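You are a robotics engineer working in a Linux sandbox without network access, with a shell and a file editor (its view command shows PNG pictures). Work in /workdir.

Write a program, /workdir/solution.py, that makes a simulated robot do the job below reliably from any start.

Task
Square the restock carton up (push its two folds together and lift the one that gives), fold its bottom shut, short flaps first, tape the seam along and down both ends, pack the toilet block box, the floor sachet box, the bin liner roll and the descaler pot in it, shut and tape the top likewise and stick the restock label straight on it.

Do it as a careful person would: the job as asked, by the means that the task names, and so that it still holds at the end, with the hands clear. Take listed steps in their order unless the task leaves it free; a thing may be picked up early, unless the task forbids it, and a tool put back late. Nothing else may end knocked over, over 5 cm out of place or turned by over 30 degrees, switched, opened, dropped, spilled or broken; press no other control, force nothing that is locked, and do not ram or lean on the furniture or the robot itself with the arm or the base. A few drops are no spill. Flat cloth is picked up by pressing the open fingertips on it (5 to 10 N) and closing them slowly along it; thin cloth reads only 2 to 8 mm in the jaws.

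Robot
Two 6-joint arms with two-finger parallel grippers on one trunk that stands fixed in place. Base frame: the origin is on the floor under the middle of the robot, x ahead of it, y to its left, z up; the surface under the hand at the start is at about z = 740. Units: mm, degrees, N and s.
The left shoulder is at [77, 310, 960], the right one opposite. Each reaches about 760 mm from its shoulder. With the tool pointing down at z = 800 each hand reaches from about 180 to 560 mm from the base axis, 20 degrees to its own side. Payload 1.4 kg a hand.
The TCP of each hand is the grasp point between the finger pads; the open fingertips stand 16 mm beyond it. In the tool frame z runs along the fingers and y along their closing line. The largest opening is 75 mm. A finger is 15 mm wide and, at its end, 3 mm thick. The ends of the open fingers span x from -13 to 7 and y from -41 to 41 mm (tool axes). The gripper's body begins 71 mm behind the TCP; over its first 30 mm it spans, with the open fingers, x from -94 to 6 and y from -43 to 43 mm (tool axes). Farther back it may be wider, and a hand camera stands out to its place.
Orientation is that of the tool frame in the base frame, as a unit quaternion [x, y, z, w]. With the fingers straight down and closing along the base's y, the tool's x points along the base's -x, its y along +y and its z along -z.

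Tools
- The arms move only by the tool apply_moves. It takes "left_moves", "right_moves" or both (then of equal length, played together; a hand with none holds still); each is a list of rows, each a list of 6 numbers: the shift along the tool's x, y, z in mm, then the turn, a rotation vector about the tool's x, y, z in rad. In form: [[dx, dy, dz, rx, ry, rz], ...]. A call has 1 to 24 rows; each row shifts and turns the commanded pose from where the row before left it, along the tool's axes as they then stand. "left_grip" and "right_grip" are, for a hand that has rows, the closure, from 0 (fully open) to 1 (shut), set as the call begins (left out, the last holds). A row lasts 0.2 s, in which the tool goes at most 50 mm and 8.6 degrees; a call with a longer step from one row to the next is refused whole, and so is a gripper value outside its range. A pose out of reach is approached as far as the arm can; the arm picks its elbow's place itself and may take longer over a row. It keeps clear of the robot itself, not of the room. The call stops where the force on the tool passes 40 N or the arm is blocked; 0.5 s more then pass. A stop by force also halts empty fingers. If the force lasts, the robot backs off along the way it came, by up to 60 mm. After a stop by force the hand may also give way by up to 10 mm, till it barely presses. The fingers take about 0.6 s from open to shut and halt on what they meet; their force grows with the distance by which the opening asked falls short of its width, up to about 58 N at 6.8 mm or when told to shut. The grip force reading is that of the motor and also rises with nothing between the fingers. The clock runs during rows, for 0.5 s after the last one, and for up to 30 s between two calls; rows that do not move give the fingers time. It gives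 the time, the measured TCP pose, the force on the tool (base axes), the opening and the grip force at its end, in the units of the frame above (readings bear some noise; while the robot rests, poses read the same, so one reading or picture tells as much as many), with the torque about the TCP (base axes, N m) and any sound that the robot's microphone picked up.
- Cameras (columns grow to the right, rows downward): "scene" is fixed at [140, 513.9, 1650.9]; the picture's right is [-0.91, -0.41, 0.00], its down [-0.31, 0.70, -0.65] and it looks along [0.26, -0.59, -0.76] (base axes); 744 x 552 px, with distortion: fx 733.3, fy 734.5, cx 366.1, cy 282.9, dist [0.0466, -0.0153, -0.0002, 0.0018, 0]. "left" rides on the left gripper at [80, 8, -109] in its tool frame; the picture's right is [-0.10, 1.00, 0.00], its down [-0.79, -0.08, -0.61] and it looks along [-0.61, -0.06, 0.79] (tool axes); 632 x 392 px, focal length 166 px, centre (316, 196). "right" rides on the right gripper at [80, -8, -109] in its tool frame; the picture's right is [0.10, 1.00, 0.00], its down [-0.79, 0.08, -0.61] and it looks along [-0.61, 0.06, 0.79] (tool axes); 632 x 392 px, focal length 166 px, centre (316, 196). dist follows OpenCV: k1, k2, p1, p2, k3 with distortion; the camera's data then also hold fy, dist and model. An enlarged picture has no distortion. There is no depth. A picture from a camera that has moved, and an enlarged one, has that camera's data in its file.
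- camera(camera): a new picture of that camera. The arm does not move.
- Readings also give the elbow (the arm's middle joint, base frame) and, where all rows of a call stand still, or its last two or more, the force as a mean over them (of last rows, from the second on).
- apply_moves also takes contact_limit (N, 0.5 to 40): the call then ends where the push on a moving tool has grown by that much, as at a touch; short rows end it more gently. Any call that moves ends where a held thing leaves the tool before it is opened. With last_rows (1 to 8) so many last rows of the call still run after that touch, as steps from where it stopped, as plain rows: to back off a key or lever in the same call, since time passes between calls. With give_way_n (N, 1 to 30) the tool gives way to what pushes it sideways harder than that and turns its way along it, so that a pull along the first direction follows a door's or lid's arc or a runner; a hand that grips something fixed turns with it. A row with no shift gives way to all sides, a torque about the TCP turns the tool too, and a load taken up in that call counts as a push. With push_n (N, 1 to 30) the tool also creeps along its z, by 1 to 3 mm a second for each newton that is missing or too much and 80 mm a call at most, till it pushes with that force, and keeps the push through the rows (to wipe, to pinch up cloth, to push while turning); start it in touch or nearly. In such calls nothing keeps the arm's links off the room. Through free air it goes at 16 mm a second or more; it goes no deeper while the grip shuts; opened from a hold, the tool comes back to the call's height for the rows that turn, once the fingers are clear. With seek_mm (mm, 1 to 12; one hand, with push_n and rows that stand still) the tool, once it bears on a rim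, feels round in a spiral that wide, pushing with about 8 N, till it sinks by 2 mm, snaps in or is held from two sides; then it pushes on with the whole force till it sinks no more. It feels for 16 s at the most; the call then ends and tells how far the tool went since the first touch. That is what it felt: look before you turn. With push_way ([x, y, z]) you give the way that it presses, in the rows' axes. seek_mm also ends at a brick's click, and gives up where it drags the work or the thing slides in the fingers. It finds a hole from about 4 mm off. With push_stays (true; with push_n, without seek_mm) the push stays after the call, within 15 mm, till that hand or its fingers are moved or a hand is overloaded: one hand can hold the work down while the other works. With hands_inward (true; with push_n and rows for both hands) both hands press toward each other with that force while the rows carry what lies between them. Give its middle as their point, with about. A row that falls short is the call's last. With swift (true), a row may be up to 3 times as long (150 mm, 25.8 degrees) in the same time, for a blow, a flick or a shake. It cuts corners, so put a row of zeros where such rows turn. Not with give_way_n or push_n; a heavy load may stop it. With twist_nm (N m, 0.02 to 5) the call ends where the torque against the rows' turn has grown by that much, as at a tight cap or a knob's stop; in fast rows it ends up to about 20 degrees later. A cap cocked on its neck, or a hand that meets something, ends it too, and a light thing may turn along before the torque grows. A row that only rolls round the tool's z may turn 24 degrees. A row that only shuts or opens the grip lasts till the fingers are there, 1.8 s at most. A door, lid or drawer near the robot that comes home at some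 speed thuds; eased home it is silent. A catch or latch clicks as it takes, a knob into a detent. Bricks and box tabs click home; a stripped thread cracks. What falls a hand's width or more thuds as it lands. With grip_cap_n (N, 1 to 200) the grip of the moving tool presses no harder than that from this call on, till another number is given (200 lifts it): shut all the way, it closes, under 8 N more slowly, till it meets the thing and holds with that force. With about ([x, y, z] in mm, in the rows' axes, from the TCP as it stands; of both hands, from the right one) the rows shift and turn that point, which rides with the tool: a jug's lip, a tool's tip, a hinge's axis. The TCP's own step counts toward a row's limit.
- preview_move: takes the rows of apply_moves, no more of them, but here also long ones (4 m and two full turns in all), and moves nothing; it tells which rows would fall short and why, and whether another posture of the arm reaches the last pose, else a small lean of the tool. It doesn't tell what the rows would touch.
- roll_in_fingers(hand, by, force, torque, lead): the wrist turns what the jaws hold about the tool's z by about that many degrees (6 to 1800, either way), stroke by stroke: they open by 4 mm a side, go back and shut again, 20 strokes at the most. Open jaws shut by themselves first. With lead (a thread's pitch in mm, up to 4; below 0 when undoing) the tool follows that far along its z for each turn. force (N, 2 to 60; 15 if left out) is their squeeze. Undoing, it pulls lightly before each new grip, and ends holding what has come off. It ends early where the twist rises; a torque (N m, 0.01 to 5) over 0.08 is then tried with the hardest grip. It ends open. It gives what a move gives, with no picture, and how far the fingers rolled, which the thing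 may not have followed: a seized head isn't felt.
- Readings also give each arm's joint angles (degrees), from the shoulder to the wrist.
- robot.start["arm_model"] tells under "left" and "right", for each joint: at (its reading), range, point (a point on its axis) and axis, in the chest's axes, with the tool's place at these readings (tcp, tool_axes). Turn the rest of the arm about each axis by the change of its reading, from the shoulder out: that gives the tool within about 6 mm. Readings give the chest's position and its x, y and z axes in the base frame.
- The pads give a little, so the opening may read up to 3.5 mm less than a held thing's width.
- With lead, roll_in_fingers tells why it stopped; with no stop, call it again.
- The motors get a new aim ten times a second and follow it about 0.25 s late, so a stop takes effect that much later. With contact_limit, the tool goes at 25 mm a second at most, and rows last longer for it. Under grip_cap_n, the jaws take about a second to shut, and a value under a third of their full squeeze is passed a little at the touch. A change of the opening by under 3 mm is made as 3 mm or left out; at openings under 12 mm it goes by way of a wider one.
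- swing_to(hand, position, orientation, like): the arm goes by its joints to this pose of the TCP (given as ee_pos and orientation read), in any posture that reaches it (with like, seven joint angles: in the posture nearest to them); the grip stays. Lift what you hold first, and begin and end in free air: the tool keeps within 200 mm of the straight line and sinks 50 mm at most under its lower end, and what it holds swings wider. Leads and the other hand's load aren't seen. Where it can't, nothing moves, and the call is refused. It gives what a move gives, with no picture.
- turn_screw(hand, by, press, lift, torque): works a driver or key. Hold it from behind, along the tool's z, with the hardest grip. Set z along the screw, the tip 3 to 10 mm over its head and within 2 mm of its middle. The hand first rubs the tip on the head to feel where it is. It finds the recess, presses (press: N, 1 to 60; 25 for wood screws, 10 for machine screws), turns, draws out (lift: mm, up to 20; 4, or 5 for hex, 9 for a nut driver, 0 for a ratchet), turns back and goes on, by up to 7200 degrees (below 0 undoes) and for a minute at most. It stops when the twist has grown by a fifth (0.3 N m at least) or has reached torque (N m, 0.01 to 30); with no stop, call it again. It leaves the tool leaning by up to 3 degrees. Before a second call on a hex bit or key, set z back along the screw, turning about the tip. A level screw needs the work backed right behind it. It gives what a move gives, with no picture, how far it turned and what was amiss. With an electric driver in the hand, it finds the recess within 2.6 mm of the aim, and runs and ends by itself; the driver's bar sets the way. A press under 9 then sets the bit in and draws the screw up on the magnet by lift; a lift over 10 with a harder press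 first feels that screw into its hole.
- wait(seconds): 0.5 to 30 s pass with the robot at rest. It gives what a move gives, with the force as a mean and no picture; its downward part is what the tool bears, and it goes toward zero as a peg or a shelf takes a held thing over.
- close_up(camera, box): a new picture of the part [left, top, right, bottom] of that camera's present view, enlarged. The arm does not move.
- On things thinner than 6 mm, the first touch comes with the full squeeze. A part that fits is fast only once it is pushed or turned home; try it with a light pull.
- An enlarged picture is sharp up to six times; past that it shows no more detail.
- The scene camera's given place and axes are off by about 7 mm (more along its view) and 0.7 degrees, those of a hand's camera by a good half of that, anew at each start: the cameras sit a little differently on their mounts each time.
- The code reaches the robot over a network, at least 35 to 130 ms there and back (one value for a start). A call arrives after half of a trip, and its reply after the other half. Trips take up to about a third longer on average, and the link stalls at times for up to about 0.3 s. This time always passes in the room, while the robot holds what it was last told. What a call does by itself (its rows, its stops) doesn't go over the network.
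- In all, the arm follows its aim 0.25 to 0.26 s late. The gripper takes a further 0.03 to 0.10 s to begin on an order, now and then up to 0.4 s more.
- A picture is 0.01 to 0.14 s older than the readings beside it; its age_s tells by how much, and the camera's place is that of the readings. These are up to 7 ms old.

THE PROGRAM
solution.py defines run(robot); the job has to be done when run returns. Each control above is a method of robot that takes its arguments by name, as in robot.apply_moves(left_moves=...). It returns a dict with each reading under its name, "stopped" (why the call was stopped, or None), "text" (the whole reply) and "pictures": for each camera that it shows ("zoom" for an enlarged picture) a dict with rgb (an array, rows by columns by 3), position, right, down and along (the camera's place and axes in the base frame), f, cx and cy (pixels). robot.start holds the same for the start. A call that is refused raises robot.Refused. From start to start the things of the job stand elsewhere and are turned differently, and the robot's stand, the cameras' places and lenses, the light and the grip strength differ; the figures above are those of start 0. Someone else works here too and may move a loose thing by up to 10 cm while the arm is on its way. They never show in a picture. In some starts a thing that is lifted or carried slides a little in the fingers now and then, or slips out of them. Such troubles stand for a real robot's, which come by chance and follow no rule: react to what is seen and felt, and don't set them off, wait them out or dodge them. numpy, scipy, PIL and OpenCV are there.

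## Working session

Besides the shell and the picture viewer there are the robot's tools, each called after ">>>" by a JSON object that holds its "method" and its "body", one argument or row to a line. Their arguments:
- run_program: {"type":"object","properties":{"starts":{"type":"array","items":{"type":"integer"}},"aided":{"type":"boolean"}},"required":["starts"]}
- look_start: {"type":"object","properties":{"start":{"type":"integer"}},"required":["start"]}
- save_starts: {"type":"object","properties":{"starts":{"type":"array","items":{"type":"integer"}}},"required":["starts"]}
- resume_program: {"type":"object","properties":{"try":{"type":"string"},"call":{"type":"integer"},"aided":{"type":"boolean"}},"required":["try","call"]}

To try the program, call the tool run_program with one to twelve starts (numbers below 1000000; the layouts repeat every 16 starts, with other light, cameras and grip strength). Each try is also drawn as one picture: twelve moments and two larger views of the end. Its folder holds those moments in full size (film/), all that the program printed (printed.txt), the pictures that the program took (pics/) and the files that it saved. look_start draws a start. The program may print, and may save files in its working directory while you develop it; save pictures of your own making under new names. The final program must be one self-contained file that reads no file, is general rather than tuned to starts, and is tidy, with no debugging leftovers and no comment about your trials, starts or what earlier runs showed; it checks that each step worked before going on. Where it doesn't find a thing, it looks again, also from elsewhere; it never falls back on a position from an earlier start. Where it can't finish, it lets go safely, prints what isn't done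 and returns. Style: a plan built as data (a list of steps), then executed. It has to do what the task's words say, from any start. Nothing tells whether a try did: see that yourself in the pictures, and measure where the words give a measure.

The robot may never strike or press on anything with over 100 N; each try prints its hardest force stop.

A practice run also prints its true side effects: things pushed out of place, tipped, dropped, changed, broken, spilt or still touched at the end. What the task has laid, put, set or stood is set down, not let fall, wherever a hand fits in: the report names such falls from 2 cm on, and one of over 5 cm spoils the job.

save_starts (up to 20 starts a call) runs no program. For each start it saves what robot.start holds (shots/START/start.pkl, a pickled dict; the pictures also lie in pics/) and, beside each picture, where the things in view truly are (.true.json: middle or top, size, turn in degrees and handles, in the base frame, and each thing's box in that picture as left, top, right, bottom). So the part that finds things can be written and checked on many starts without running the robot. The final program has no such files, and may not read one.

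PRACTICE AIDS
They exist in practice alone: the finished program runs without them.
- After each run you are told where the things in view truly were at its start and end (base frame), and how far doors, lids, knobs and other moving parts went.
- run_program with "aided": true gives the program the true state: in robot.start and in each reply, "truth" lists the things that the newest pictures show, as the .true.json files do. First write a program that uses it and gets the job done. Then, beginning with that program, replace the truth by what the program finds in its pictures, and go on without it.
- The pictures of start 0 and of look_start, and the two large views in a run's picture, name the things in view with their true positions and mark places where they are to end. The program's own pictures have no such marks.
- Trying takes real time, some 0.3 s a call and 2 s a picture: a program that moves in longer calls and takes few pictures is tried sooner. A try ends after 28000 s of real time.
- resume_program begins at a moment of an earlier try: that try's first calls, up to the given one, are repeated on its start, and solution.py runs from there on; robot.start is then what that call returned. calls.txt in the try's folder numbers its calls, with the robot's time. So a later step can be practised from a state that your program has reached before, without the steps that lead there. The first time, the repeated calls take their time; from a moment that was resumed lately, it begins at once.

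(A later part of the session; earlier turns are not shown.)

```bash
cd /workdir; sed -n 261,500p scene.py; cat devjob.py
```

```text
        self.go(arm, shifted(down, 60 * UP), mm=15)

    def lower(self, way, opening=24, dodges=()):
        """Lower the held thing along tool poses, let it go and draw back the same way.
        If it lands on something, try again with the last poses shifted by each dodge."""
        name, arm, grip, _ = self.held
        self.go(arm, way[:-1], mm=23)
        for dodge in (*dodges, None):
            self.go(arm, way[-1], mm=9)
            self.watch('lowered', 400, way[-1][:3, 3])
            if arm.now[2, 3] < way[-1][2, 3] + 16:
                break
            if dodge is None:
                self.go(arm, way[-2::-1], mm=23)
                raise Failed(f'something is in the way of the {name}')
            self.go(arm, way[:-5:-1], mm=15)
            way = np.r_[way[:-4], shifted(way[-4:], dodge)]
            self.go(arm, way[-4:-1], mm=12)
        arm.held, arm.weight, arm.point = NOTHING, (0.0, NONE), TIP
        self.go(arm, way[-1])
        self.go(arm, way[-1], width=min(LOADS[name].width + opening, 75), grip_cap_n=200)
        self.at[name], self.held = way[-1] @ np.linalg.inv(grip), None
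        self.go(arm, way[-2::-1], mm=23)

    def set_down(self, spot=None):
        """Set the held thing on the table, if no spot is given where it was taken from."""
        name, arm, grip, origin = self.held
        way = shifted((origin if spot is None else spot) @ grip, np.outer([65, 25, 0], UP))
        self.reach(arm, way[0])
        self.lower(way, 38 if name == 'tape gun' else 24)

    def carry(self, name, score, arm, grip, spot):
        self.note('carry', name, 'score', score, *(() if arm is None else (arm.name, spot[:2, 3].round(), round(heading(spot[:3, 0])))))
        if score <= 0:
            raise Failed(f'there is no place to put the {name}')
        self.park(self.other(arm))
        self.fetch(name, arm, grip)
        self.set_down(spot)

    def in_carton(self, arm, name, grips, box):
        """For each grip, the best tool pose in which a good comes to rest at its place in the carton, and its score."""
        (_, width, height), _, (x, y), turns = GOODS[name]
        turn, cant, inward = grid(turns, [12, 18, 24, 30] if y < 0 else [-4, 0, 4, 8], [0, 7])
        foot = np.c_[x - np.sign(x) * inward, y + 0 * cant, INSIDE + np.abs(sin(cant)) * width / 2]
        spots = box @ pose(foot, spin([1, 0, 0], cant * np.sign(y)) @ spin(UP, turn), -UP * height / 2)
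        down = spots[:, None] @ grips
        obstacles = [*TRUNK, *self.room(name, 'flat carton'), *carton(box, Form((2, 2, SPREAD + 6, SPREAD + 6), SHUT))]
        scores = arm.rate(down.reshape(-1, 1, 4, 4), [obstacles], arm.hand(width + 6)).reshape(len(spots), -1)
        best = (scores.clip(None, 1.3) - cant[:, None] / 100 - inward[:, None] / 25).argmax(0), np.arange(len(grips))
        return down[best], scores[best]

    def way_in(self, arm, name, grip, down):
        """Tool poses that lead a good down between the flaps, as far from them as can be, and their score."""
        load = LOADS[name]
        hand = np.r_[arm.hand(load.width + 6), np.c_[place(np.linalg.inv(grip), load.balls[:, :3]), load.balls[:, 3] - 4]]
        blocks, wide = self.shape(upper=(5, 5, SPREAD + 8, SPREAD + 8)), self.shape(upper=(SPREAD - 5,) * 4)
        obstacles = [[*TRUNK, *self.room(name)[1:], *blocks[::3], *blocks[1::3], *wide[7::3]]]
        nudges = np.transpose(grid([-9, 0, 9], [-6, 0, 6], [21], [-0.09, 0, 0.09], [-0.09, 0, 0.09], [0]))
        R, effort = self.box[:3, :3], np.count_nonzero(nudges, axis=1) / 60
        shifts, turns = nudges[:, :3] @ R.T, R @ motion(nudges)[:, :3, :3] @ R.T
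        ways = [(0, [down], 9)]
        for k in range(11):
            picks = np.flatnonzero(~nudges[:, 0].astype(bool) | (k > 1))
            poses = np.concatenate([pose(way[0][:3, 3] + shifts[picks], turns[picks] @ way[0][:3, :3]) for _, way, _ in ways])
            scores = arm.rate(poses[:, None], obstacles, hand).reshape(len(ways), -1)
            costs = [[way[0]] for way in ways] + 4 * np.exp(-2 * scores.clip(None, 1.6)) + effort[picks]
            order = np.argsort(costs, axis=None)
            order = order[np.sort(np.unique(poses[order].reshape(-1, 16).round(1), axis=0, return_index=True)[1])[:12]]
            ways = [(costs.flat[i], [poses[i], *ways[i // len(picks)][1]], min(ways[i // len(picks)][2], scores.flat[i])) for i in order]
        return np.array(ways[0][1]), ways[0][2]

    def staging(self, name, box, keep_out, interim=-1.0):
        """The best way to bring a good to a free spot from where one hand can put it in the carton.
        A spot from where it can merely be taken again is worth `interim`."""
        grips, (length, width, _) = self.grips(name)[0], GOODS[name].size
        spots = self.free_spots(name, np.arange(-55, 640, 45), np.arange(-815, 420, 45), np.arange(0, 180 if length > width else 1, 20), keep_out)
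        worth, standing = np.full(len(spots), -1.0), carton(box, Form((0, 0, SPREAD, SPREAD), SHUT))
        for arm in self.arms if len(spots) else ():
            scores = self.in_carton(arm, name, grips, box)[1].clip(interim)
            ks = np.argsort(-scores - RANDOM.uniform(0, 0.01, len(scores)))[:18]
            worth = np.maximum(worth, np.minimum(self.on_table(arm, name, spots, grips[ks], standing), scores[ks]).max(1))
        return self.transfer(name, spots, worth - np.linalg.norm(spots[:, :3, 3] - self.at[name][:3, 3], axis=1) / 9000, self.arms)

    def intrusion(self, name, keep_out):
        balls = LOADS[name].balls
        return -clearance(place(self.at[name], balls[:, :3]), balls[:, 3], keep_out)

    def make_way(self, name):
        """Move the other good that is most in the way of taking this one or of handing it over. False if none can be."""
        others = [other for other in GOODS if other in self.at and other != name]
        with self.without(*others):
            spot = self.staging(name, self.box, [])[3]
        keep_out = [(np.array([T[:3, 3] for T in (spot, self.at[name]) if T is not None]), np.array([105.0]))]
        for other in sorted(others, key=lambda other: -self.intrusion(other, keep_out)):
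            way = self.staging(other, self.box, keep_out, 0.45) if self.intrusion(other, keep_out) > 0 else (0,)
            if way[0] > 0.1:
                self.carry(other, *way)
                return True
        return False

    def packing(self, name):
        """The best way to bring a good straight into the carton: its score, the arm, the grip and the track."""
        grips, liking = self.grips(name)
        options, ways = [], [(0, None, None, None)]
        for arm in self.arms:
            downs, scores = self.in_carton(arm, name, grips, self.box)
            picks = self.on_table(arm, name, self.at[name][None], grips)[0]
            scores = np.where(picks > 0.1, np.minimum(scores, picks + 0.2), -1)
            options += [(scores[k] + liking[k], scores[k], arm, grips[k], downs[k]) for k in np.argsort(-scores - liking)[:4]]
        for _, score, arm, grip, down in sorted(options, key=lambda option: -option[0])[:4]:
            if score > 0:
                track, free = self.way_in(arm, name, grip, down)
                ways.append((min(score, free + 0.3) + free / 10, arm, grip, track))
        return max(ways, key=lambda way: way[0])

    def pack(self, name):
        """Put a good in the carton. If no hand can do that well, first bring it to a spot where the other
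        hand takes over, or clear its neighbours away."""
        if self.within(name):
            return self.tick_off(name, [])
        for tries_left in range(5, -1, -1):
            score, arm, grip, track = self.packing(name)
            if score > 0.45 or not tries_left:
                break
            detour = self.staging(name, self.box, [])
            if detour[0] > max(score + 0.1, 0.3) or not self.make_way(name):
                if detour[0] < score + 0.05:
                    break
                self.carry(name, *detour)
        self.note('pack', name, 'score', score, arm and arm.name)
        if score <= 0:
            raise Failed(f'no hand can bring the {name} into the carton')
        self.park(self.other(arm))
        self.fetch(name, arm, grip)
        self.reach(arm, track[0])
        along, across = self.box[:3, :2].T * np.sign(GOODS[name].slot)[:, None]
        far = GOODS[name].slot[1] < 0
        self.lower(self.confirm('carton', [arm]) @ track, 20 if far else 7, [6 * along - 8 * across] if far else [11 * across, 8 * along + 8 * across])
        self.watch('packed')
        self.tick_off(name, [arm])

    def within(self, name):
        return (np.abs(place(np.linalg.inv(self.box), self.at[name][:3, 3])[:2]) < (LONG / 2, WIDE / 2)).all()

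    def tick_off(self, name, arms):
        """See that a good lies in the carton. If it does not show there, seek it on the table."""
        x, y = grid(np.arange(-48, 49, 6), np.arange(-30, 31, 6))
        points = place(self.box, np.c_[GOODS[name].slot + np.c_[x, y], 0 * x + INSIDE + 38])
        share = self.shows(self.glance(points, arms=arms), points, GOODS[name].colour) if arms else 1
        self.note('in carton', name, share)
        if share < 0.02:
            self.at[name] = pose([*self.at[name][:2, 3], TABLE + GOODS[name].size[2] / 2])
            with suppress(Failed):
                self.look(name, 220, 180)
            if not self.within(name):
                raise Failed(f'the {name} has not come into the carton')
        self.packed[name] = self.at.pop(name)

    def gun_readying(self):
        """The best way to lay the tape gun so that the right hand can take it in the grip that it needs for taping."""
        name, right = 'tape gun', self.right
        spots = self.free_spots(name, np.arange(300, 720, 30), np.arange(-720, -300, 30), np.arange(-20, 90, 10), self.keep_out(45))
        worth = self.on_table(right, name, spots, TAPING_GRIP[None])[:, 0].clip(None, 1) if len(spots) else np.zeros(0)
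        worth -= np.linalg.norm(place(spots, GUN_MIDDLE) - place(self.gun_home, GUN_MIDDLE), axis=1) / 600
        return self.transfer(name, spots, worth, [right])

    def ready_gun(self):
        if self.on_table(self.right, 'tape gun', self.at['tape gun'][None], TAPING_GRIP[None]).max() < 0.6:
            self.carry('tape gun', *self.gun_readying())

    def return_gun(self):
        name = 'tape gun'
        if np.linalg.norm(place(self.at[name], GUN[:, :3]) - place(self.gun_home, GUN[:, :3]), axis=1).max() > 25:
            self.carry(name, *self.transfer(name, self.gun_home[None], np.ones(1), [self.right]))

    def keep_out(self, more=0):
        """The room that the carton needs about its station."""
        return [(np.array([[*self.station, TABLE + 20]]), np.array([195.0 + more]))]

    def let_go(self):
        """Stop pushing, let go of the carton, put back what is held, and draw both hands clear."""
        if self.held and self.held[1].width < LOADS[self.held[0]].width - 12:
            name, arm, grip, origin = self.held
            T = arm.now @ np.linalg.inv(grip)
            self.at[name], self.held = pose([*T[:2, 3], origin[2, 3]], spin(UP, heading(T[:3, 0]))), None
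            arm.held, arm.weight = NOTHING, (0.0, NONE)
            self.lost.add(name)
        for arm in self.arms:
            keeps = self.held and arm is self.held[1] or self.label and arm is self.label[0]
            self.go(arm, arm.now, push=NONE, mm=12, **{} if keeps else dict(width=min(arm.width + 20, 75), grip_cap_n=200))
            arm.point = TIP
        if self.form.upper[2] > 60 and not self.form.taped:
            self.reform(upper=tuple(np.minimum(self.form.upper, (88, 88, 60, 50))))
        for arm in self.arms:
            self.withdraw(arm)
            self.realign(arm)
        if self.held:
            self.park(self.other(self.held[1]))
            self.set_down()
        self.clear()

    def find_carton(self):
        """Look for the carton; until its flaps hold it square, it may have fallen flat again."""
        try:
            for name in {'carton', 'flat carton'} & set(self.at):
                self.look(name, 50, 20)
        except Failed:
            if 'carton' not in self.at or self.form.corner == 90:
                raise
            box, self.at['flat carton'] = self.at.pop('carton'), self.flat
            try:
                self.look('flat carton', 200, 60)
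            except Failed:
                self.box, self.flat = box, self.at.pop('flat carton')
                raise
            self.form = Form()

    def recover(self):
        """After a failure: let go, and look where things are now."""
        for _ in range(3):
            try:
                self.let_go()
                for name in sorted(self.lost):
                    self.look(name, 130, 180)
                    self.lost.remove(name)
                self.find_carton()
                return
            except (Failed, self.robot.Refused) as trouble:
                print(f'While letting go: {trouble}.')
                self.trouble(trouble)
import sys,pickle,builtins,traceback,os,resource,time
from job import *
START=time.time()
np.set_printoptions(precision=1,suppress=True,linewidth=200)
def log(*a):
    with open('log.txt','a') as f: builtins.print(*[round(float(v),2) if isinstance(v,(float,np.floating)) else v for v in a],file=f)
import job as _j,scene as _s
_j.print=_s.print=lambda *a:log('PRINT',*a)
OFF0={'left':np.array([-.65,.2,.6,1.85,-2.05,-4.75]),'right':np.array([.1,.05,-.45,-4.85,.35,-1.6])}
BASE0={'left':np.array([10.3,-1,3.2]),'right':np.array([-20.5,1.9,1.])}
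PIV={'left top':(120,0,46.5),'right top':(-120,0,46.5),'back top':(0,85,51),'front top':(0,-85,51),'left bottom':(120,0,-46.5),'right bottom':(-120,0,-46.5),'back bottom':(0,85,-51),'front bottom':(0,-85,-51)}
def kabsch(A,B):
    A,B=np.array(A,float),np.array(B,float); R=Rotation.align_vectors(B-B.mean(0),A-A.mean(0))[0].as_matrix(); return pose(B.mean(0),R,A.mean(0))
class Dev(Job):
    n=0; t=0; truth={}; last=None; shown=()
    def __getstate__(s): return {k:v for k,v in s.__dict__.items() if k not in('robot','last')}
    def note(s,*a): log('  ',*a)
    def begin(s,k,what): s.k=k; log('#####',k,what,'t',s.t,'call',s.n,'cpu',round(time.process_time()),'real',round(time.time()-START)); s.mark()
    def trouble(s,e):
        log('!!!!! TROUBLE',repr(e)[:300],[f.lineno for f in traceback.extract_tb(e.__traceback__)])
        s.troubles=getattr(s,'troubles',0)+1
        s.watch('trouble',800,None if 'carton' in s.at else [450,-130,780])
        if s.troubles>getattr(s,'most',6): raise SystemError('enough')
    def take(s,r):
        super().take(r); s.last=r; s.t=r.get('time_s',s.t)
        if r.get('pictures') and not getattr(s,'pictured',0): s.truth={}
        s.pictured=bool(r.get('pictures'))
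        s.truth={**s.truth,**{t['name']:t for t in r.get('truth',[])}}
        if hasattr(s,'started'): s.n+=1
        extra=[l for l in r.get('text','').split('\n') if l and not l.startswith(('time_s','chest','left_','right_','left joints','right joints','stops so far','Camera','camera','The picture','zoom')) and 'rip' not in l]
        if extra and not r.get('pictures'): log('  >>',s.n,s.t,str(extra)[:300])
        return r
    def move(s,*a,**k):
        if s.t>getattr(s,'until',1750): raise SystemError('time is up')
        try: super().move(*a,**k)
        finally:
            with open('all.txt','a') as f: builtins.print(s.n,s.t,*[f'| {a.name[0]} {place(a.now,a.point).round()} e{(place(a.now,a.point)-place(a.aim,a.point)).round()} P{np.round(a.push)} F{a.force.round()} w{a.width:.0f} q{a.q.round()}' for a in s.arms],file=f)
    def mark(s,tag=''):
        os.makedirs('st',exist_ok=True); pickle.dump(s,open(f'st/{s.n}.pkl','wb'))
        if tag: log('== mark',s.n,tag)
    def zoom_at(s,c,X,size):
        from vis import proj
        if c=='scene': p=s.scene; Wd,Hd=744,552
        else:
            a=getattr(s,c); k=a.side; T=a.now; R=T[:3,:3]; Wd,Hd=632,392
            p=dict(position=T[:3,3]+R@[80,8*k,-109],right=R@[-.098*k,.995,0],down=R@[-.79,-.078*k,-.608],along=R@[-.605,-.06*k,.794],f=166,cx=316,cy=196)
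        u,v=proj(p,np.array(X,float)); z=(np.array(X)-p['position'])@p['along']
        if not np.isfinite(u): u,v,z=316,196,1
        w=min(p['f']*size/z,Wd); hh=w*Hd/Wd
        u=np.clip(u,w/2,Wd-w/2); v=np.clip(v,hh/2,Hd-hh/2)
        return s.take(s.robot.close_up(camera=c,box=[int(b) for b in (u-w/2,v-hh/2,u+w/2,v+hh/2)]))
    def true_box(s):
        A,B=[],[]
        for k,p in PIV.items():
            t=s.truth.get(f'restock carton {k} flap')
            if t: A.append(p); B.append(t['pivot'])
        return kabsch(A,B) if len(A)>=3 else None
    def true_pose(s,n):
        if n=='carton':
            T=s.true_box()
            if T is None: return None
            return T
        if n=='flat carton':
            t=s.truth.get('restock carton'); return t and pose(np.array(t['centre']),spin(UP,t['yaw']+180.))
        t=next((t for k,t in s.truth.items() if k.endswith({'label':'restock label'}.get(n,n))),None)
        if not t: return None
        return pose(np.array(t['handles'][0]),spin(UP,t['yaw']),HANDLE) if 'gun' in n else pose(np.array(t['centre']),spin(UP,t['yaw']))
    def sighted(s,name,views,T,shares):
        Q=s.true_pose(name); s.ns=getattr(s,'ns',0)+1
        log('  see',s.ns,name,len(views),T[:3,3].round(),round(heading(T[:3,0])),(shares*100).round(),*(() if Q is None else ('ERR',(T-Q)[:3,3].round(),round(wrap(heading(T[:3,0])-heading(Q[:3,0]),180),1))))
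        if len(views)<8: os.makedirs('see',exist_ok=True); pickle.dump(dict(name=name,views=views,guess=s.at[name],T=T,Q=Q,form=s.form,maybe=s.maybe,truth=s.truth,at=s.at),open(f'see/{s.ns}.pkl','wb'))
    def roller(s,row): Tape(s).L(str(tuple(round(float(v),1) for v in row)))
    def upright(s):
        T=s.true_box()
        if T is not None:
            x=T[:3,0]*np.sign(T[:3,0]@s.box[:3,0]); s.box=pose(T[:3,3],axes(UP,x))
    def watch(s,tag,size=650,at=None,cam='scene'):
        s.shown=next((v for f in traceback.extract_stack() for k,v in (('pack',tuple(GOODS)),('_label',('restock label',))) if f.name.endswith(k)),())
        r=s.zoom_at(cam,s.box[:3,3]+[0,0,40] if at is None else at,size)
        os.makedirs('w',exist_ok=True); cv2.imwrite(f'w/{s.n:04d} {tag}.png',r['pictures']['zoom']['rgb'][...,::-1])
        log(f'{tag} #{s.n} t{s.t:.0f}',*[f'| {a.name[0]} {a.tip.round()} err {(a.tip-place(a.aim,TIP)).round()} F{a.force.round()} w{a.width:.0f}' for a in s.arms])
        T=s.true_box(); ang={n[15:].replace(' flap','').replace(' wall','W').replace(' bottom','B').replace(' top','T').replace('ront','').replace('ack','').replace('eft','').replace('ight',''):round(t['now']) for n,t in s.truth.items() if n.startswith('restock carton') and 'now' in t}
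        log('     ',*(() if T is None else (T[:3,3].round(),'hd',round(heading(T[:3,0])),'z',(T[:3,2]*100).round())),' '.join(f'{k}{v}' for k,v in sorted(ang.items())),*[(k[:5],t['centre'],t['yaw'],t['tilt']) for k,t in s.truth.items() if any(k.endswith(n) for n in s.shown)])
        s.mark()
def load(robot,run,call):
    s=pickle.load(open(f'/workdir/runs/{run}/st/{call}.pkl','rb')); s.robot=robot; s.n=call
    Rig.take(s,robot.start); return s
def fresh(robot,cache=True):
    s=Dev(robot); s.started=True; s.cache=cache
    s.scene={k:np.array(v) if isinstance(v,list) else v for k,v in robot.start['pictures']['scene'].items() if k!='rgb'}
    return s
def stock(s):
    f='/workdir/sv/c%s.pkl'%os.getcwd().split('start')[-1]
    if s.cache and os.path.exists(f):
        cal,s.at=pickle.load(open(f,'rb'))
        for a,c in zip(s.arms,cal): a.offset,a.base,a.lens,a.tint,a.eye,a.focal=c; s.rest(a)
    else:
        t=time.process_time(); Job.take_stock(s); log('stock',s.t,'cpu',time.process_time()-t)
        pickle.dump(([(a.offset,a.base,a.lens,a.tint,a.eye,a.focal) for a in s.arms],s.at),open(f,'wb'))
PLAN[0]=PLAN[0]._replace(action=stock)
def guard(f):
    def run(robot):
        try: f(robot)
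        except Exception: log(traceback.format_exc()[-700:])
    return run
def true_gun(j):
    t=j.truth.get('red tape gun')
    return t and (t['centre'],t['yaw'],t['tilt'],t['handles'],t['size'])
class Tape:
    def __init__(s,j): s.j=j; s.u=j.box[:3,0]
    def L(s,tag):
        j=s.j; R=j.right; G=np.linalg.inv(j.box)@R.now@np.linalg.inv(TAPING_GRIP); A=np.linalg.inv(j.box)@R.aim@np.linalg.inv(TAPING_GRIP)
        log(tag,f'#{j.n} roller',G[:3,3]-[0,0,53],'err',G[:3,3]-A[:3,3],'gam',round(np.degrees(np.arctan2(-G[2,0],G[0,0]))),'tilt',(G[:3,2][[0,2]]*57.3),'F',R.force@j.box[:3,:3],'w',R.width,'L',place(np.linalg.inv(j.box),j.left.tip).round(),'rip',j.heard.count('rip'),'SNAP'*j.heard.count('snap')); j.mark()
```

```bash
cd /workdir; sed -n 1,380p job.py
```

```text
from scene import *
from itertools import islice


class Opening(Carrying):
    """Making room, squaring the carton up and turning it."""

    @staticmethod
    def beside(path, point, way):
        """Where a fingertip comes in, presses at a point of a thing that goes along a path, and leaves;
        and the ways in which it presses. The path rests for two moments at either end."""
        ways, back, over = path[:, :3, :3] @ way, np.zeros((len(path), 1)), np.zeros((len(path), 1))
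        back[[0, 1, -2, -1]], over[[0, -1]] = 19, 30
        return place(path, point) - back * ways + over * UP, ways

    def clamp(self, tracks, ways, force, width=0):
        """Take the carton between the hands, lead it along their tracks and let it go."""
        left, right = self.arms
        self.gather([tracks[left][0], tracks[right][0]], (width, 0))
        self.move({arm: track[1:3] for arm, track in tracks.items()}, mm=9)
        spans = []
        for k in range(2, len(tracks[left]) - 2):
            self.move({arm: track[k] for arm, track in tracks.items()}, {arm: force * ways[arm][k] for arm in tracks}, mm=13, deg=4)
            spans.append(np.linalg.norm(left.tip - right.tip))
            if k % 2: self.watch(f'clamped {spans[-1]:.0f}', 650, (left.tip + right.tip) / 2)
            if spans[-1] < spans[0] - 8 - force:
                raise Failed('the carton has slipped from between the hands')
        self.unclamp(tracks)

    def unclamp(self, tracks):
        self.move({arm: [arm.now, *shifted(arm.now, (track[-2:] - track[-3])[:, :3, 3])] for arm, track in tracks.items()},
                  dict.fromkeys(tracks, np.zeros((3, 3))), mm=10)

    def sliding(self, name, goal, grips, steep):
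        """The tracks in which two fingertips slide a thing over the table, the ways in which they press, and the score.
        The grips give each hand a point on the thing and a way to press."""
        path = np.array([between(self.at[name], goal, t) for t in np.linspace(-0.5, 1.5, 9).clip(0, 1)])
        room, tracks, ways, scores = [[*TRUNK, *self.room(name), *self.shape(T)] for T in path], {}, {}, []
        others = [block(pose(point), (150, 150, 2000)) for point in place(path, grips[1][0])]
        for arm, grip in zip(self.arms, grips):
            points, ways[arm] = self.beside(path, *grip)
            bite = ways[arm] @ STANCES[:, :, 2].T + 0.35 * (ways[arm] @ STANCES[:, :, 0].T).clip(None, 0)
            tracks[arm], score = arm.stroke(points, [near + [other] for near, other in zip(room, others)], arm.hand(0, 20),
                                            4 * unit(ways[arm] - steep * UP) @ STANCES[:, :, 2].T - 1e5 * (bite < -0.1))
            others = [arm.body(T, 0, 55) for T in tracks[arm]]
            scores.append(score)
        return tracks, ways, min(scores)

    def move_carton(self, goal):
        tracks, ways, score = self.sliding('carton', goal, [([side * (LONG / 2 + 5), 45, 10], [-side, 0, 0]) for side in (1, -1)], 0.6)
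        self.note('shove', 'both', 'score', score, tracks[self.left][2, :3, 2], tracks[self.right][2, :3, 2])
        if score <= 0:
            raise Failed('the hands cannot reach to slide the carton')
        self.clamp(tracks, ways, 8)
        self.box = goal
        self.look('carton', 50, 20)

    def dragging(self, goal):
        """Ways to slide the flat carton by two spots on its top, the handiest first."""
        x, y = grid(np.arange(100, -261, -60), [-100, -30, 30, 100])
        spots = np.c_[x, y, 0 * x + 8]
        ends = place(np.array([self.at['flat carton'], goal]), spots)
        strain = [np.abs(np.linalg.norm(ends[..., :2] - [60, 300 * arm.side], axis=-1) - 360).max(0) ** 2 / 1e4
                  + (260 - ends[..., 0].min(0)).clip(0) / 20 + np.abs(y) / 200 for arm in self.arms]
        costs = strain[0][:, None] + strain[1] + np.abs(ends[0, :, None, 1] - ends[0, :, 1] - 280) / 40
        for pair in np.transpose(np.unravel_index(np.argsort(costs, axis=None)[:3], costs.shape)):
            self.note('spots', spots[pair, :2].ravel())
            yield self.sliding('flat carton', goal, [(spot, -UP) for spot in spots[pair]], 0)

    def move_flat(self, goal, tracks):
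        """Press two fingertips on the flat carton and draw it along."""
        self.gather([track[0] for track in tracks.values()], (0, 0))
        self.confirm('flat carton')
        self.move({arm: track[1:3] for arm, track in tracks.items()}, mm=9)
        self.move({arm: track[2] for arm, track in tracks.items()}, dict.fromkeys(tracks, -5 * UP))
        self.watch('pressed', 650, goal[:3, 3])
        ways = {arm: np.diff(place(track[2:-2], TIP), axis=0) for arm, track in tracks.items()}
        self.move({arm: track[3:-2] for arm, track in tracks.items()},
                  {arm: 2.2 * way / np.linalg.norm(way, axis=1, keepdims=True).clip(4) - 5 * UP for arm, way in ways.items()}, mm=9, deg=4)
        self.watch('drawn', 650, goal[:3, 3])
        self.unclamp(tracks)
        self.at['flat carton'] = goal
        self.look('flat carton', 60, 25)

    def squaring(self, flat):
        """For each hand: the best track along which to open a flat carton, the point that does it, and its score."""
        along, near = flat[:3, 0], flat[:3, 1]
        inward, away, flip = grid([24, 30, 36, 43], np.arange(-10, 51, 6), [1, -1])
        arc = np.array([0, 30, 60, 90, 115, 140])
        paths = {self.left: [[FOLD_A + 12, 0, 60], [FOLD_A + 12, 0, 1], [FOLD_A - 5, 0, 1]],
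                 self.right: np.r_[[[FOLD_C - 22, 0, 60], [FOLD_C - 22, 0, 0]], np.c_[FOLD_B - 175 * cos(arc), 0 * arc, 7 + 165 * sin(arc)]]}
        plans = {}
        for arm, path in paths.items():
            way = -UP - arm.side * np.outer(np.tan(np.radians(inward)), along) - np.outer(np.tan(np.radians(away)), near)
            point = TIP - np.outer(flip, [0, 20, 0]) * (arm is self.right)
            tracks = pose(place(flat, path), axes(way, flip[:, None] * near)[:, None], point[:, None])
            scores = arm.rate(tracks, [[*TRUNK, *self.room('flat carton')]] * len(path), arm.hand(40 * (arm is self.right), 35))
            liking = -np.abs(away - 16) / 80 - np.abs(inward - (43 if arm is self.left else 30)) / 25
            k = np.argmax(np.where(scores > 0, scores.clip(None, 1) + liking, scores - 9))
            plans[arm] = tracks[k], point[k], min(scores[k], (arm.strength(tracks[k, 1], -arm.side * along) - 14) / 3.5)
        return plans

    def squarable(self, flat):
        return min(score for _, _, score in self.squaring(flat).values())

    def choose_station(self):
        """The spot nearest to the arms' favourite where the carton has room to stand and turn."""
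        spots = np.transpose(grid(np.arange(400, 490, 10), np.arange(-190, -80, 10), [TABLE + 20]))
        lack = (140 - self.inside(spots)).clip(0) + (185 - clearance(spots[:, None] + [NONE, 40 * UP], 0, self.room('flat carton')[1:])).clip(0)
        self.station = spots[np.argmin(2 * lack + np.linalg.norm(spots[:, :2] - STATION, axis=1)), :2]

    def flat_move(self):
        """The nearest pose to which the flat carton can be slid and at which both hands reach its folds well, and the hands' tracks."""
        flat = self.at['flat carton']
        x, y, turn = grid(*[np.arange(-200, 201, 25)] * 2, np.arange(-45, 46, 15))
        poses = pose(flat[:3, 3] + np.c_[x, y, 0 * x], spin(UP, turn) @ flat[:3, :3])
        rim = dotted(rectangle(FOLD_C, FOLD_A, -136, 136, 4), 60)[0]
        here, there, room = place(flat, rim), place(poses, rim), self.room('flat carton')[1:]
        away, gap = np.linalg.norm(there - here, axis=-1).mean(1), clearance(here, 0, room)
        free = np.all([clearance(here + t * (there - here), 0, room) > min(30, gap + 30 * t) for t in (0.25, 0.5, 0.75, 1)], 0)
        free &= (self.inside(there).min(1) > -20) & (away > 1)
        goals = (goal for goal in poses[free][np.argsort(away[free])] if self.squarable(goal) > 1.1)
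        for goal in islice(goals, 10):
            self.note('flat goal', step(flat, goal) * [1, 1, 1, 57, 57, 57])
            for tracks, _, score in self.dragging(goal):
                self.note('nudge', 'both', 'score', score, tracks[self.left][2, :3, 2], tracks[self.right][2, :3, 2])
                if score > 0.4:
                    return goal, tracks
        raise Failed('there is no place to square the carton up')

    def clear_goods(self, flats, hands=()):
        """Move the goods that lie where the hands, the flat carton or the opened one need room, or that it would shut in."""
        keep_out = [*self.keep_out(), *hands] + [block(flat, (440, 300, 200), [-80, 0, 0]) for flat in flats]
        with self.without('flat carton', *GOODS):
            keep_out += [arm.body(plan[0][1], 40, 15) for arm, plan in self.squaring(flats[-1]).items()]
            guns = [T for T in (self.at['tape gun'], self.gun_readying()[3]) if T is not None]
        keep_out += [(place(T, GUN[:, :3]), GUN[:, 3] + 32) for T in guns]
        box = self.facing(self.station, UPRIGHT, PACKING)
        for name in [*GOODS] * 2:
            later = max(self.on_table(arm, name, self.at[name][None], self.grips(name)[0], carton(box, Form((0, 0, SPREAD, SPREAD), SHUT))).max()
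                        for arm in self.arms)
            if self.intrusion(name, keep_out) > 5 or later < 0.2:
                way = self.staging(name, box, keep_out, 0.45)
                if way[0] > 0.12:
                    self.carry(name, *way)

    def make_room(self):
        """Choose where the carton is to stand, clear the goods from there and slide the flat carton within reach."""
        if 'carton' in self.at:
            return
        if self.attempt > 1:
            self.ready_gun()
        for _ in range(4):
            flat = self.at['flat carton']
            with self.without(*GOODS):
                self.choose_station()
                if self.squarable(flat) > 0.5:
                    break
                goal, tracks = self.flat_move()
            self.clear_goods([between(flat, goal, t) for t in np.linspace(0, 1, 4)],
                             [arm.body(T, 0, 15) for arm, track in tracks.items() for T in track[1:-1:2]])
            self.move_flat(goal, tracks)
        self.clear_goods([self.at['flat carton']])
        self.choose_station()
        self.note('station', self.station)

    def square_up(self):
        """Push the two folds together, lift the one that gives, and bend the walls over till they stay square."""
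        left, right = self.arms
        if 'carton' in self.at:
            return
        plans = self.squaring(self.at['flat carton'])
        self.note('square', 'both', 'score', min(plan[2] for plan in plans.values()))
        if min(score for _, _, score in plans.values()) < 0.25:
            raise Failed('the hands cannot reach the folds')
        self.gather([track[0] for track, _, _ in plans.values()], (0, 40))
        self.confirm('flat carton')
        flat, right.point = self.at['flat carton'], plans[right][1]
        along = flat[:3, 0]

        def to(arm, point):
            return pose(point, plans[arm][0][0, :3, :3], arm.point)

        def arc(angles, lower=0):
            angles, lower = np.asarray(angles), np.asarray(lower)
            return to(right, fold + np.outer(172 - 172 * cos(angles) - 0.5 * lower, along) + np.outer(172 * sin(angles) - lower, UP))

        def squeeze(force, track):
            track = np.reshape(track, (-1, 4, 4))
            self.move({left: [left.aim] * len(track), right: track}, {left: -force * along - 8 * UP, right: force * along}, mm=4)
            if (right.working - place(right.aim, right.point)) @ along > 12 + force:
                self.slips += 1
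                raise Failed('a fingertip has slipped off its fold')
            return np.linalg.norm(left.working - right.working)

        spots = {left: place(flat, [FOLD_A + 11, 0, 0]), right: place(flat, [FOLD_C - 16, 0, 0])}
        self.move({arm: to(arm, spot + np.outer([25, 8], UP)) for arm, spot in spots.items()}, mm=10)
        self.move({arm: to(arm, spot) for arm, spot in spots.items()}, dict.fromkeys(self.arms, -2 * UP), mm=3)
        table = right.working[2]
        self.note('table', left.working, right.working)
        if max(table, left.working[2]) > TABLE + 12:
            raise Failed('a fingertip has not come down on the table')
        self.move({left: to(left, left.working), right: to(right, right.working + 6 * UP)}, {left: -8 * UP, right: NONE})
        fold = np.r_[(left.working - (FOLD_A - FOLD_C + 4) * along)[:2], table + 5]
        self.go(right, to(right, fold), mm=4)
        self.go(right, to(right, fold + 3 * along), push=3 * along, mm=4)
        fold, hardest, miss = right.working - 1.5 * along, min(24, *[arm.strength(arm.now, -arm.side * along) for arm in self.arms]), 0
        hook = np.outer([-10, -12, -10, -4, 2], along) + np.outer([4, 24, 0, 0, 0], UP)
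        for rise in np.array([7.5, 8.5, 6.5, 9.2]) - 0.8 * (self.slips % 3):
            fold[2] = table + rise
            for _ in range(8):
                self.go(right, to(right, fold + hook - miss * UP), push=np.zeros((5, 3)), mm=6)
                self.note(rise, right.working - fold, 'miss', miss)
                if abs(right.working[2] - fold[2]) < 1:
                    break
                miss += 0.7 * (right.working[2] - fold[2])
            squeeze(4, right.aim)
            shut = squeeze(10, to(right, right.working - 1.5 * along + UP))
            squeeze(hardest, shifted(right.aim, 10 * UP))
            self.go(right, arc([8, 14]), mm=4)
            squeeze(10, arc([22, 30]))
            span = squeeze(6, arc([37, 44, 50], [1, 4, 7]))
            self.watch('lifted', 600, flat[:3, 3] - 85 * along)
            self.note(shut, span)
            if span < shut - 29:
                break
            squeeze(4, arc([40, 30, 20, 10, 0]))
        else:
            raise Failed('the flat carton does not give')
        flat = shifted(flat, along * ((left.working - flat[:3, 3]) @ along - FOLD_A))
        angles = np.arange(55, 91, 5)
        forces = np.interp(angles, [35, 60, 90], [7, 4, 3])[:, None] * along
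        self.move({left: [left.aim] * len(angles), right: arc(angles, np.interp(angles, [35, 80], [0, 20]))},
                  {left: -forces - 6 * UP, right: forces - 3 * UP}, mm=15)
        self.move({left: left.aim, right: right.aim}, {left: NONE, right: along - 12 * UP})
        if np.linalg.norm(right.working - place(right.aim, right.point)) > 40:
            squeeze(3, arc(np.arange(80, -1, -10)))
            raise Failed('the carton has not opened')
        self.flat, self.form = self.at.pop('flat carton'), Form(corner=80)
        self.box = pose(place(flat, [-15, 0, WIDE / 2]), axes(flat[:3, 1], along))
        self.go(left, shifted(left.aim, 25 * along + 30 * UP))
        self.park(left)
        self.watch('pressed', 600, flat[:3, 3] + 80 * UP)
        self.go(right, shifted(arc(np.arange(95, 141, 5), 18), -10 * along), push=-5 * UP, mm=10)
        self.watch('over', 600, flat[:3, 3] + 80 * UP)
        self.go(right, shifted(arc(np.arange(135, 84, -5), 18), -10 * along), push=-2 * UP, mm=15)
        self.go(right, [shifted(right.aim, 25 * UP - 8 * along), shifted(right.aim, 55 * UP - 50 * along)], push=NONE, mm=12)
        right.point = TIP
        self.box = shifted(self.box, -30 * along)
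        self.look('carton', 50, 15)

    def stand_up(self, height, turn):
        """Tip the carton, which lies open toward the robot, upright by its upper long flap."""
        arm, start, goal = self.right, self.box, self.facing(self.station, height, turn)
        if start[2, 2] > 0.5:
            return
        edge = np.array([0, WIDE / 2 + 2, TABLE - goal[2, 3]])
        here = pose(place(start, edge), start[:3, :3])
        there = pose(place(goal, edge), goal[:3, :3] @ spin([1, 0, 0], -90))
        pivots = np.array([here] * 4 + [shifted(here, 22 * UP), shifted(there, 22 * UP)] + [there] * 5)
        skew, flip = grid(np.arange(-45, 46, 15), [1, -1])
        corners = np.transpose(grid([-122, 122], [-87], [edge[2], 50]))
        plans = []
        for tip, top in zip(*grid([28, 36, 45], [62, 70, 80, 90])):
            angles = np.r_[0, 0, tip / 2, tip, tip, 50, 50, top, (top + 90) / 2, 90, 90]
            boxes = pivots @ pose(NONE, spin([1, 0, 0], angles), edge)
            loose = spin([-1, 0, 0], angles - angles.clip(tip, top))
            jaws = loose @ (spin([0, 1, 0], skew) @ axes(-UP, flip[:, None] * [1, 0, 0]))[:, None]
            tracks = boxes @ pose([-WIDE / 2 * cos(self.form.corner), -WIDE / 2, RIM[3] + 62], jaws)
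            tracks[:, [0, -1]] = tracks[:, [0, -1]] @ pose(-55 * UP)
            scores = arm.rate(tracks, [[*TRUNK, *self.room(), *self.shape(T)[:-2]] for T in boxes], arm.hand(50))
            scores = np.minimum(scores, 0.5 + clearance(place(boxes, corners), 0, self.room()[1:]).min() / 30)
            merit = np.where(scores > 0, scores.clip(None, 0.8) - np.abs(skew) / 200 + (tip + top) / 150, scores - 9)
            plans.append((merit.max(), tracks[merit.argmax()], top))
        merit, track, top = max(plans, key=lambda plan: plan[0])
        self.note('stand up', 'right', 'score', merit, 'top', top, 'z', track[0, :3, 2].round(1))
        if merit < -1:
            raise Failed('the right hand cannot reach to stand the carton up')
        self.park(self.left)
        self.reach(arm, track[0], 60)
        track[:5] = self.confirm('carton', [arm]) @ track[:5]
        self.go(arm, track[1:4], mm=11)
        self.pinch(arm)
        self.watch('pinched')
        self.maybe = [(goal, self.form)]
        self.go(arm, track[4:7], mm=15, deg=4)
        self.go(arm, track[7], mm=10, deg=3)
        self.watch('tipped')
        self.go(arm, arm.aim, width=18)
        self.go(arm, track[8:10], mm=10)
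        self.go(arm, arm.aim, width=44)
        self.go(arm, shifted(track[10], 10 * UP), mm=14)
        self.box, self.maybe = goal, [(goal @ pose(edge, spin([1, 0, 0], -90), edge), self.form)]
        self.look('carton', 40, 15)
        if self.box[2, 2] < 0.5:
            raise Failed('the carton has fallen back')

    def turn_over(self):
        """Clamp the carton by its end walls, close to the near side so that its weight helps, give it
        a quarter turn and set it down on its side."""
        left, right = self.arms
        if self.box[2, 2] < 0.5:
            return
        goal = self.facing(self.station + [30, 0], self.box[2, 3], TURNING)
        if np.linalg.norm(step(goal, self.box) * [1, 1, 0, 0, 0, 200]) > 50:
            self.move_carton(goal)
        start, form, axis = self.box @ pose(NONE, spin([1, 0, 0], 180)), Form(lower=SHUT), np.array([0, -50, 9])
        roll, height, part = np.transpose([(0, 127, 0)] * 3 + [(6, 160, 0.1), (22, 194, 0.25), (45, 206, 0.35), (68, 198, 0.45),
                                                              (90, 176, 0.55)] + [(90, 135, 1)] * 3)
        spots = place(start, axis) + part[:, None] * (goal[:3, 3] - place(start, axis))
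        turns = spin(start[:3, 0], roll)
        path = pose(np.c_[spots[:, :2], TABLE + height], turns @ start[:3, :3], axis)
        swept = [[block(T, (LONG + BOARD, 330, 330), [0, 0, 25])] for T in path]
        (drives, inward), (pivots, outward) = (self.beside(path, axis + [side * (LONG / 2 + 5), 0, 0], [-side, 0, 0]) for side in (1, -1))
        twist, first, last = grid(np.arange(0, 360, 15), np.arange(-40, 51, 10), np.arange(-40, 51, 10))
        across = (turns @ (spin(start[:3, 0], twist) @ UP)[:, None, :, None])[..., 0]
        lean = (first[:, None] + (last - first)[:, None] * roll / 90)[..., None]
        jaws = axes(cos(lean) * inward - sin(lean) * across, across)
        tracks = {left: self.best(left, pose(drives, jaws, TIP), swept, left.hand(30, 20), 'turn the carton'),
                  right: self.stroke(right, pivots, swept, right.hand(0, 20), 'turn the carton', 3 * outward @ STANCES[:, :, 2].T)}
        self.maybe = [(path[-1], form)]
        self.clamp(tracks, {left: inward, right: outward}, 10, 30)
        self.maybe, self.box, self.form = [(self.box, self.form)], path[-1], form
        self.watch('set down')
        self.look('carton', 50, 15)
        if self.box[2, 2] > 0.5:
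            raise Failed('the carton has not turned')


class Closing(Opening):
    """Folding and taping the upper end of the carton."""

    def flap_point(self, k, angles, radii, along, out=5):
        """Points just outside (or inside) an upper flap at these angles, and the ways in which a finger presses there."""
        frames = self.box @ flap_frame(k, angles) @ pose(np.stack(np.broadcast_arrays(out, along, radii), -1))
        return frames[:, :3, 3], -np.sign(out) * frames[:, :3, 0]

    def bears(self, arm, what):
        """Check that a hand which presses on the flaps has come down to the carton's top, and no farther."""
        self.note('bears', arm.name, place(np.linalg.inv(self.box), arm.tip) - TOP * UP)
        if not -22 < arm.tip[2] - self.box[2, 3] - TOP < 22:
            raise Failed(f'{what} not lie flat')

    def pinch_track(self, k, angles, others, boxes=None):
        """Poses in which the left hand holds the end of a long flap at these angles; first and last stand back."""
        side, boxes = 1 if k == 2 else -1, np.array([self.box] * len(angles)) if boxes is None else boxes
        skew, flip = grid(np.arange(30, 91, 10), [1, -1])
        jaws = pose([0, -100 * side, 64], spin([side, 0, 0], skew) @ axes(-UP, flip[:, None] * [0, 1, 0]))
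        tracks = boxes @ flap_frame(k, np.array(angles)) @ jaws[:, None]
        tracks[:, [0, -1]] = tracks[:, [0, -1]] @ pose(-60 * UP)
        shapes = [self.shape(T, upper=(90, 90, *self.form.upper[2:])) for T in boxes]
        shapes = [shape[:3 * k + 1] + shape[3 * k + 2:] + more for shape, more in zip(shapes, others)]
        return self.best(self.left, tracks, shapes, self.left.hand(24, 20), 'hold a long flap')

    def astride(self, flaps, angles, along, face, shapes, gape):
        """Bring each hand, with open jaws, over its flap. Returns the tracks in which the pad of one finger, which does
        not slip as its back would, leads that flap through these angles; and the ways in which the pads press."""
        room, plans = [[*TRUNK, *self.room(), *shape] for shape in shapes], []
        radii = np.r_[115, np.interp(angles[1:], [45, 120], [68, 60])]
        faces = {arm: self.flap_point(k, angles, radii, along, 2 * face) for arm, k in zip(self.arms, flaps)}
        for order in (self.arms, self.arms[::-1]):
            others, tracks, scores = [block(self.box, (300, 300, 2000), [-160 * order[0].side, 0, 0])] * len(room), {}, []
            for arm in order:
                points, ways = faces[arm]
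                facing = STANCES[:, :, 1] @ ways[0]
                liking = 6 * (ways @ STANCES[:, :, 2].T).clip(None, 0.2) + 3 * np.abs(facing) - 1e5 * (np.abs(facing) < 0.6)
                tracks[arm], score = arm.stroke(points, [near + [other] for near, other in zip(room, others)], arm.hand(gape, 30),
                                                liking, TIP - np.outer(np.sign(facing), [0, gape / 2, 0]))
                others = [arm.body(T, gape, 40) for T in tracks[arm]]
                scores.append(score)
            plans.append((min(scores), tracks))
        score, tracks = max(plans, key=lambda plan: plan[0])
        self.note('astride', 'both', 'score', score, *[(faces[arm][1][k] @ tracks[arm][k, :3, :3] * 10).round() for arm in self.arms for k in (2, -1)])
        if score < -0.4:
            raise Failed('the hands cannot reach the flaps')
        self.gather([tracks[arm][0] for arm in self.arms], (gape, gape))
        moved = self.confirm('carton')
        return {arm: moved @ tracks[arm] for arm in self.arms}, {arm: ways for arm, (_, ways) in faces.items()}

    def spread(self):
```

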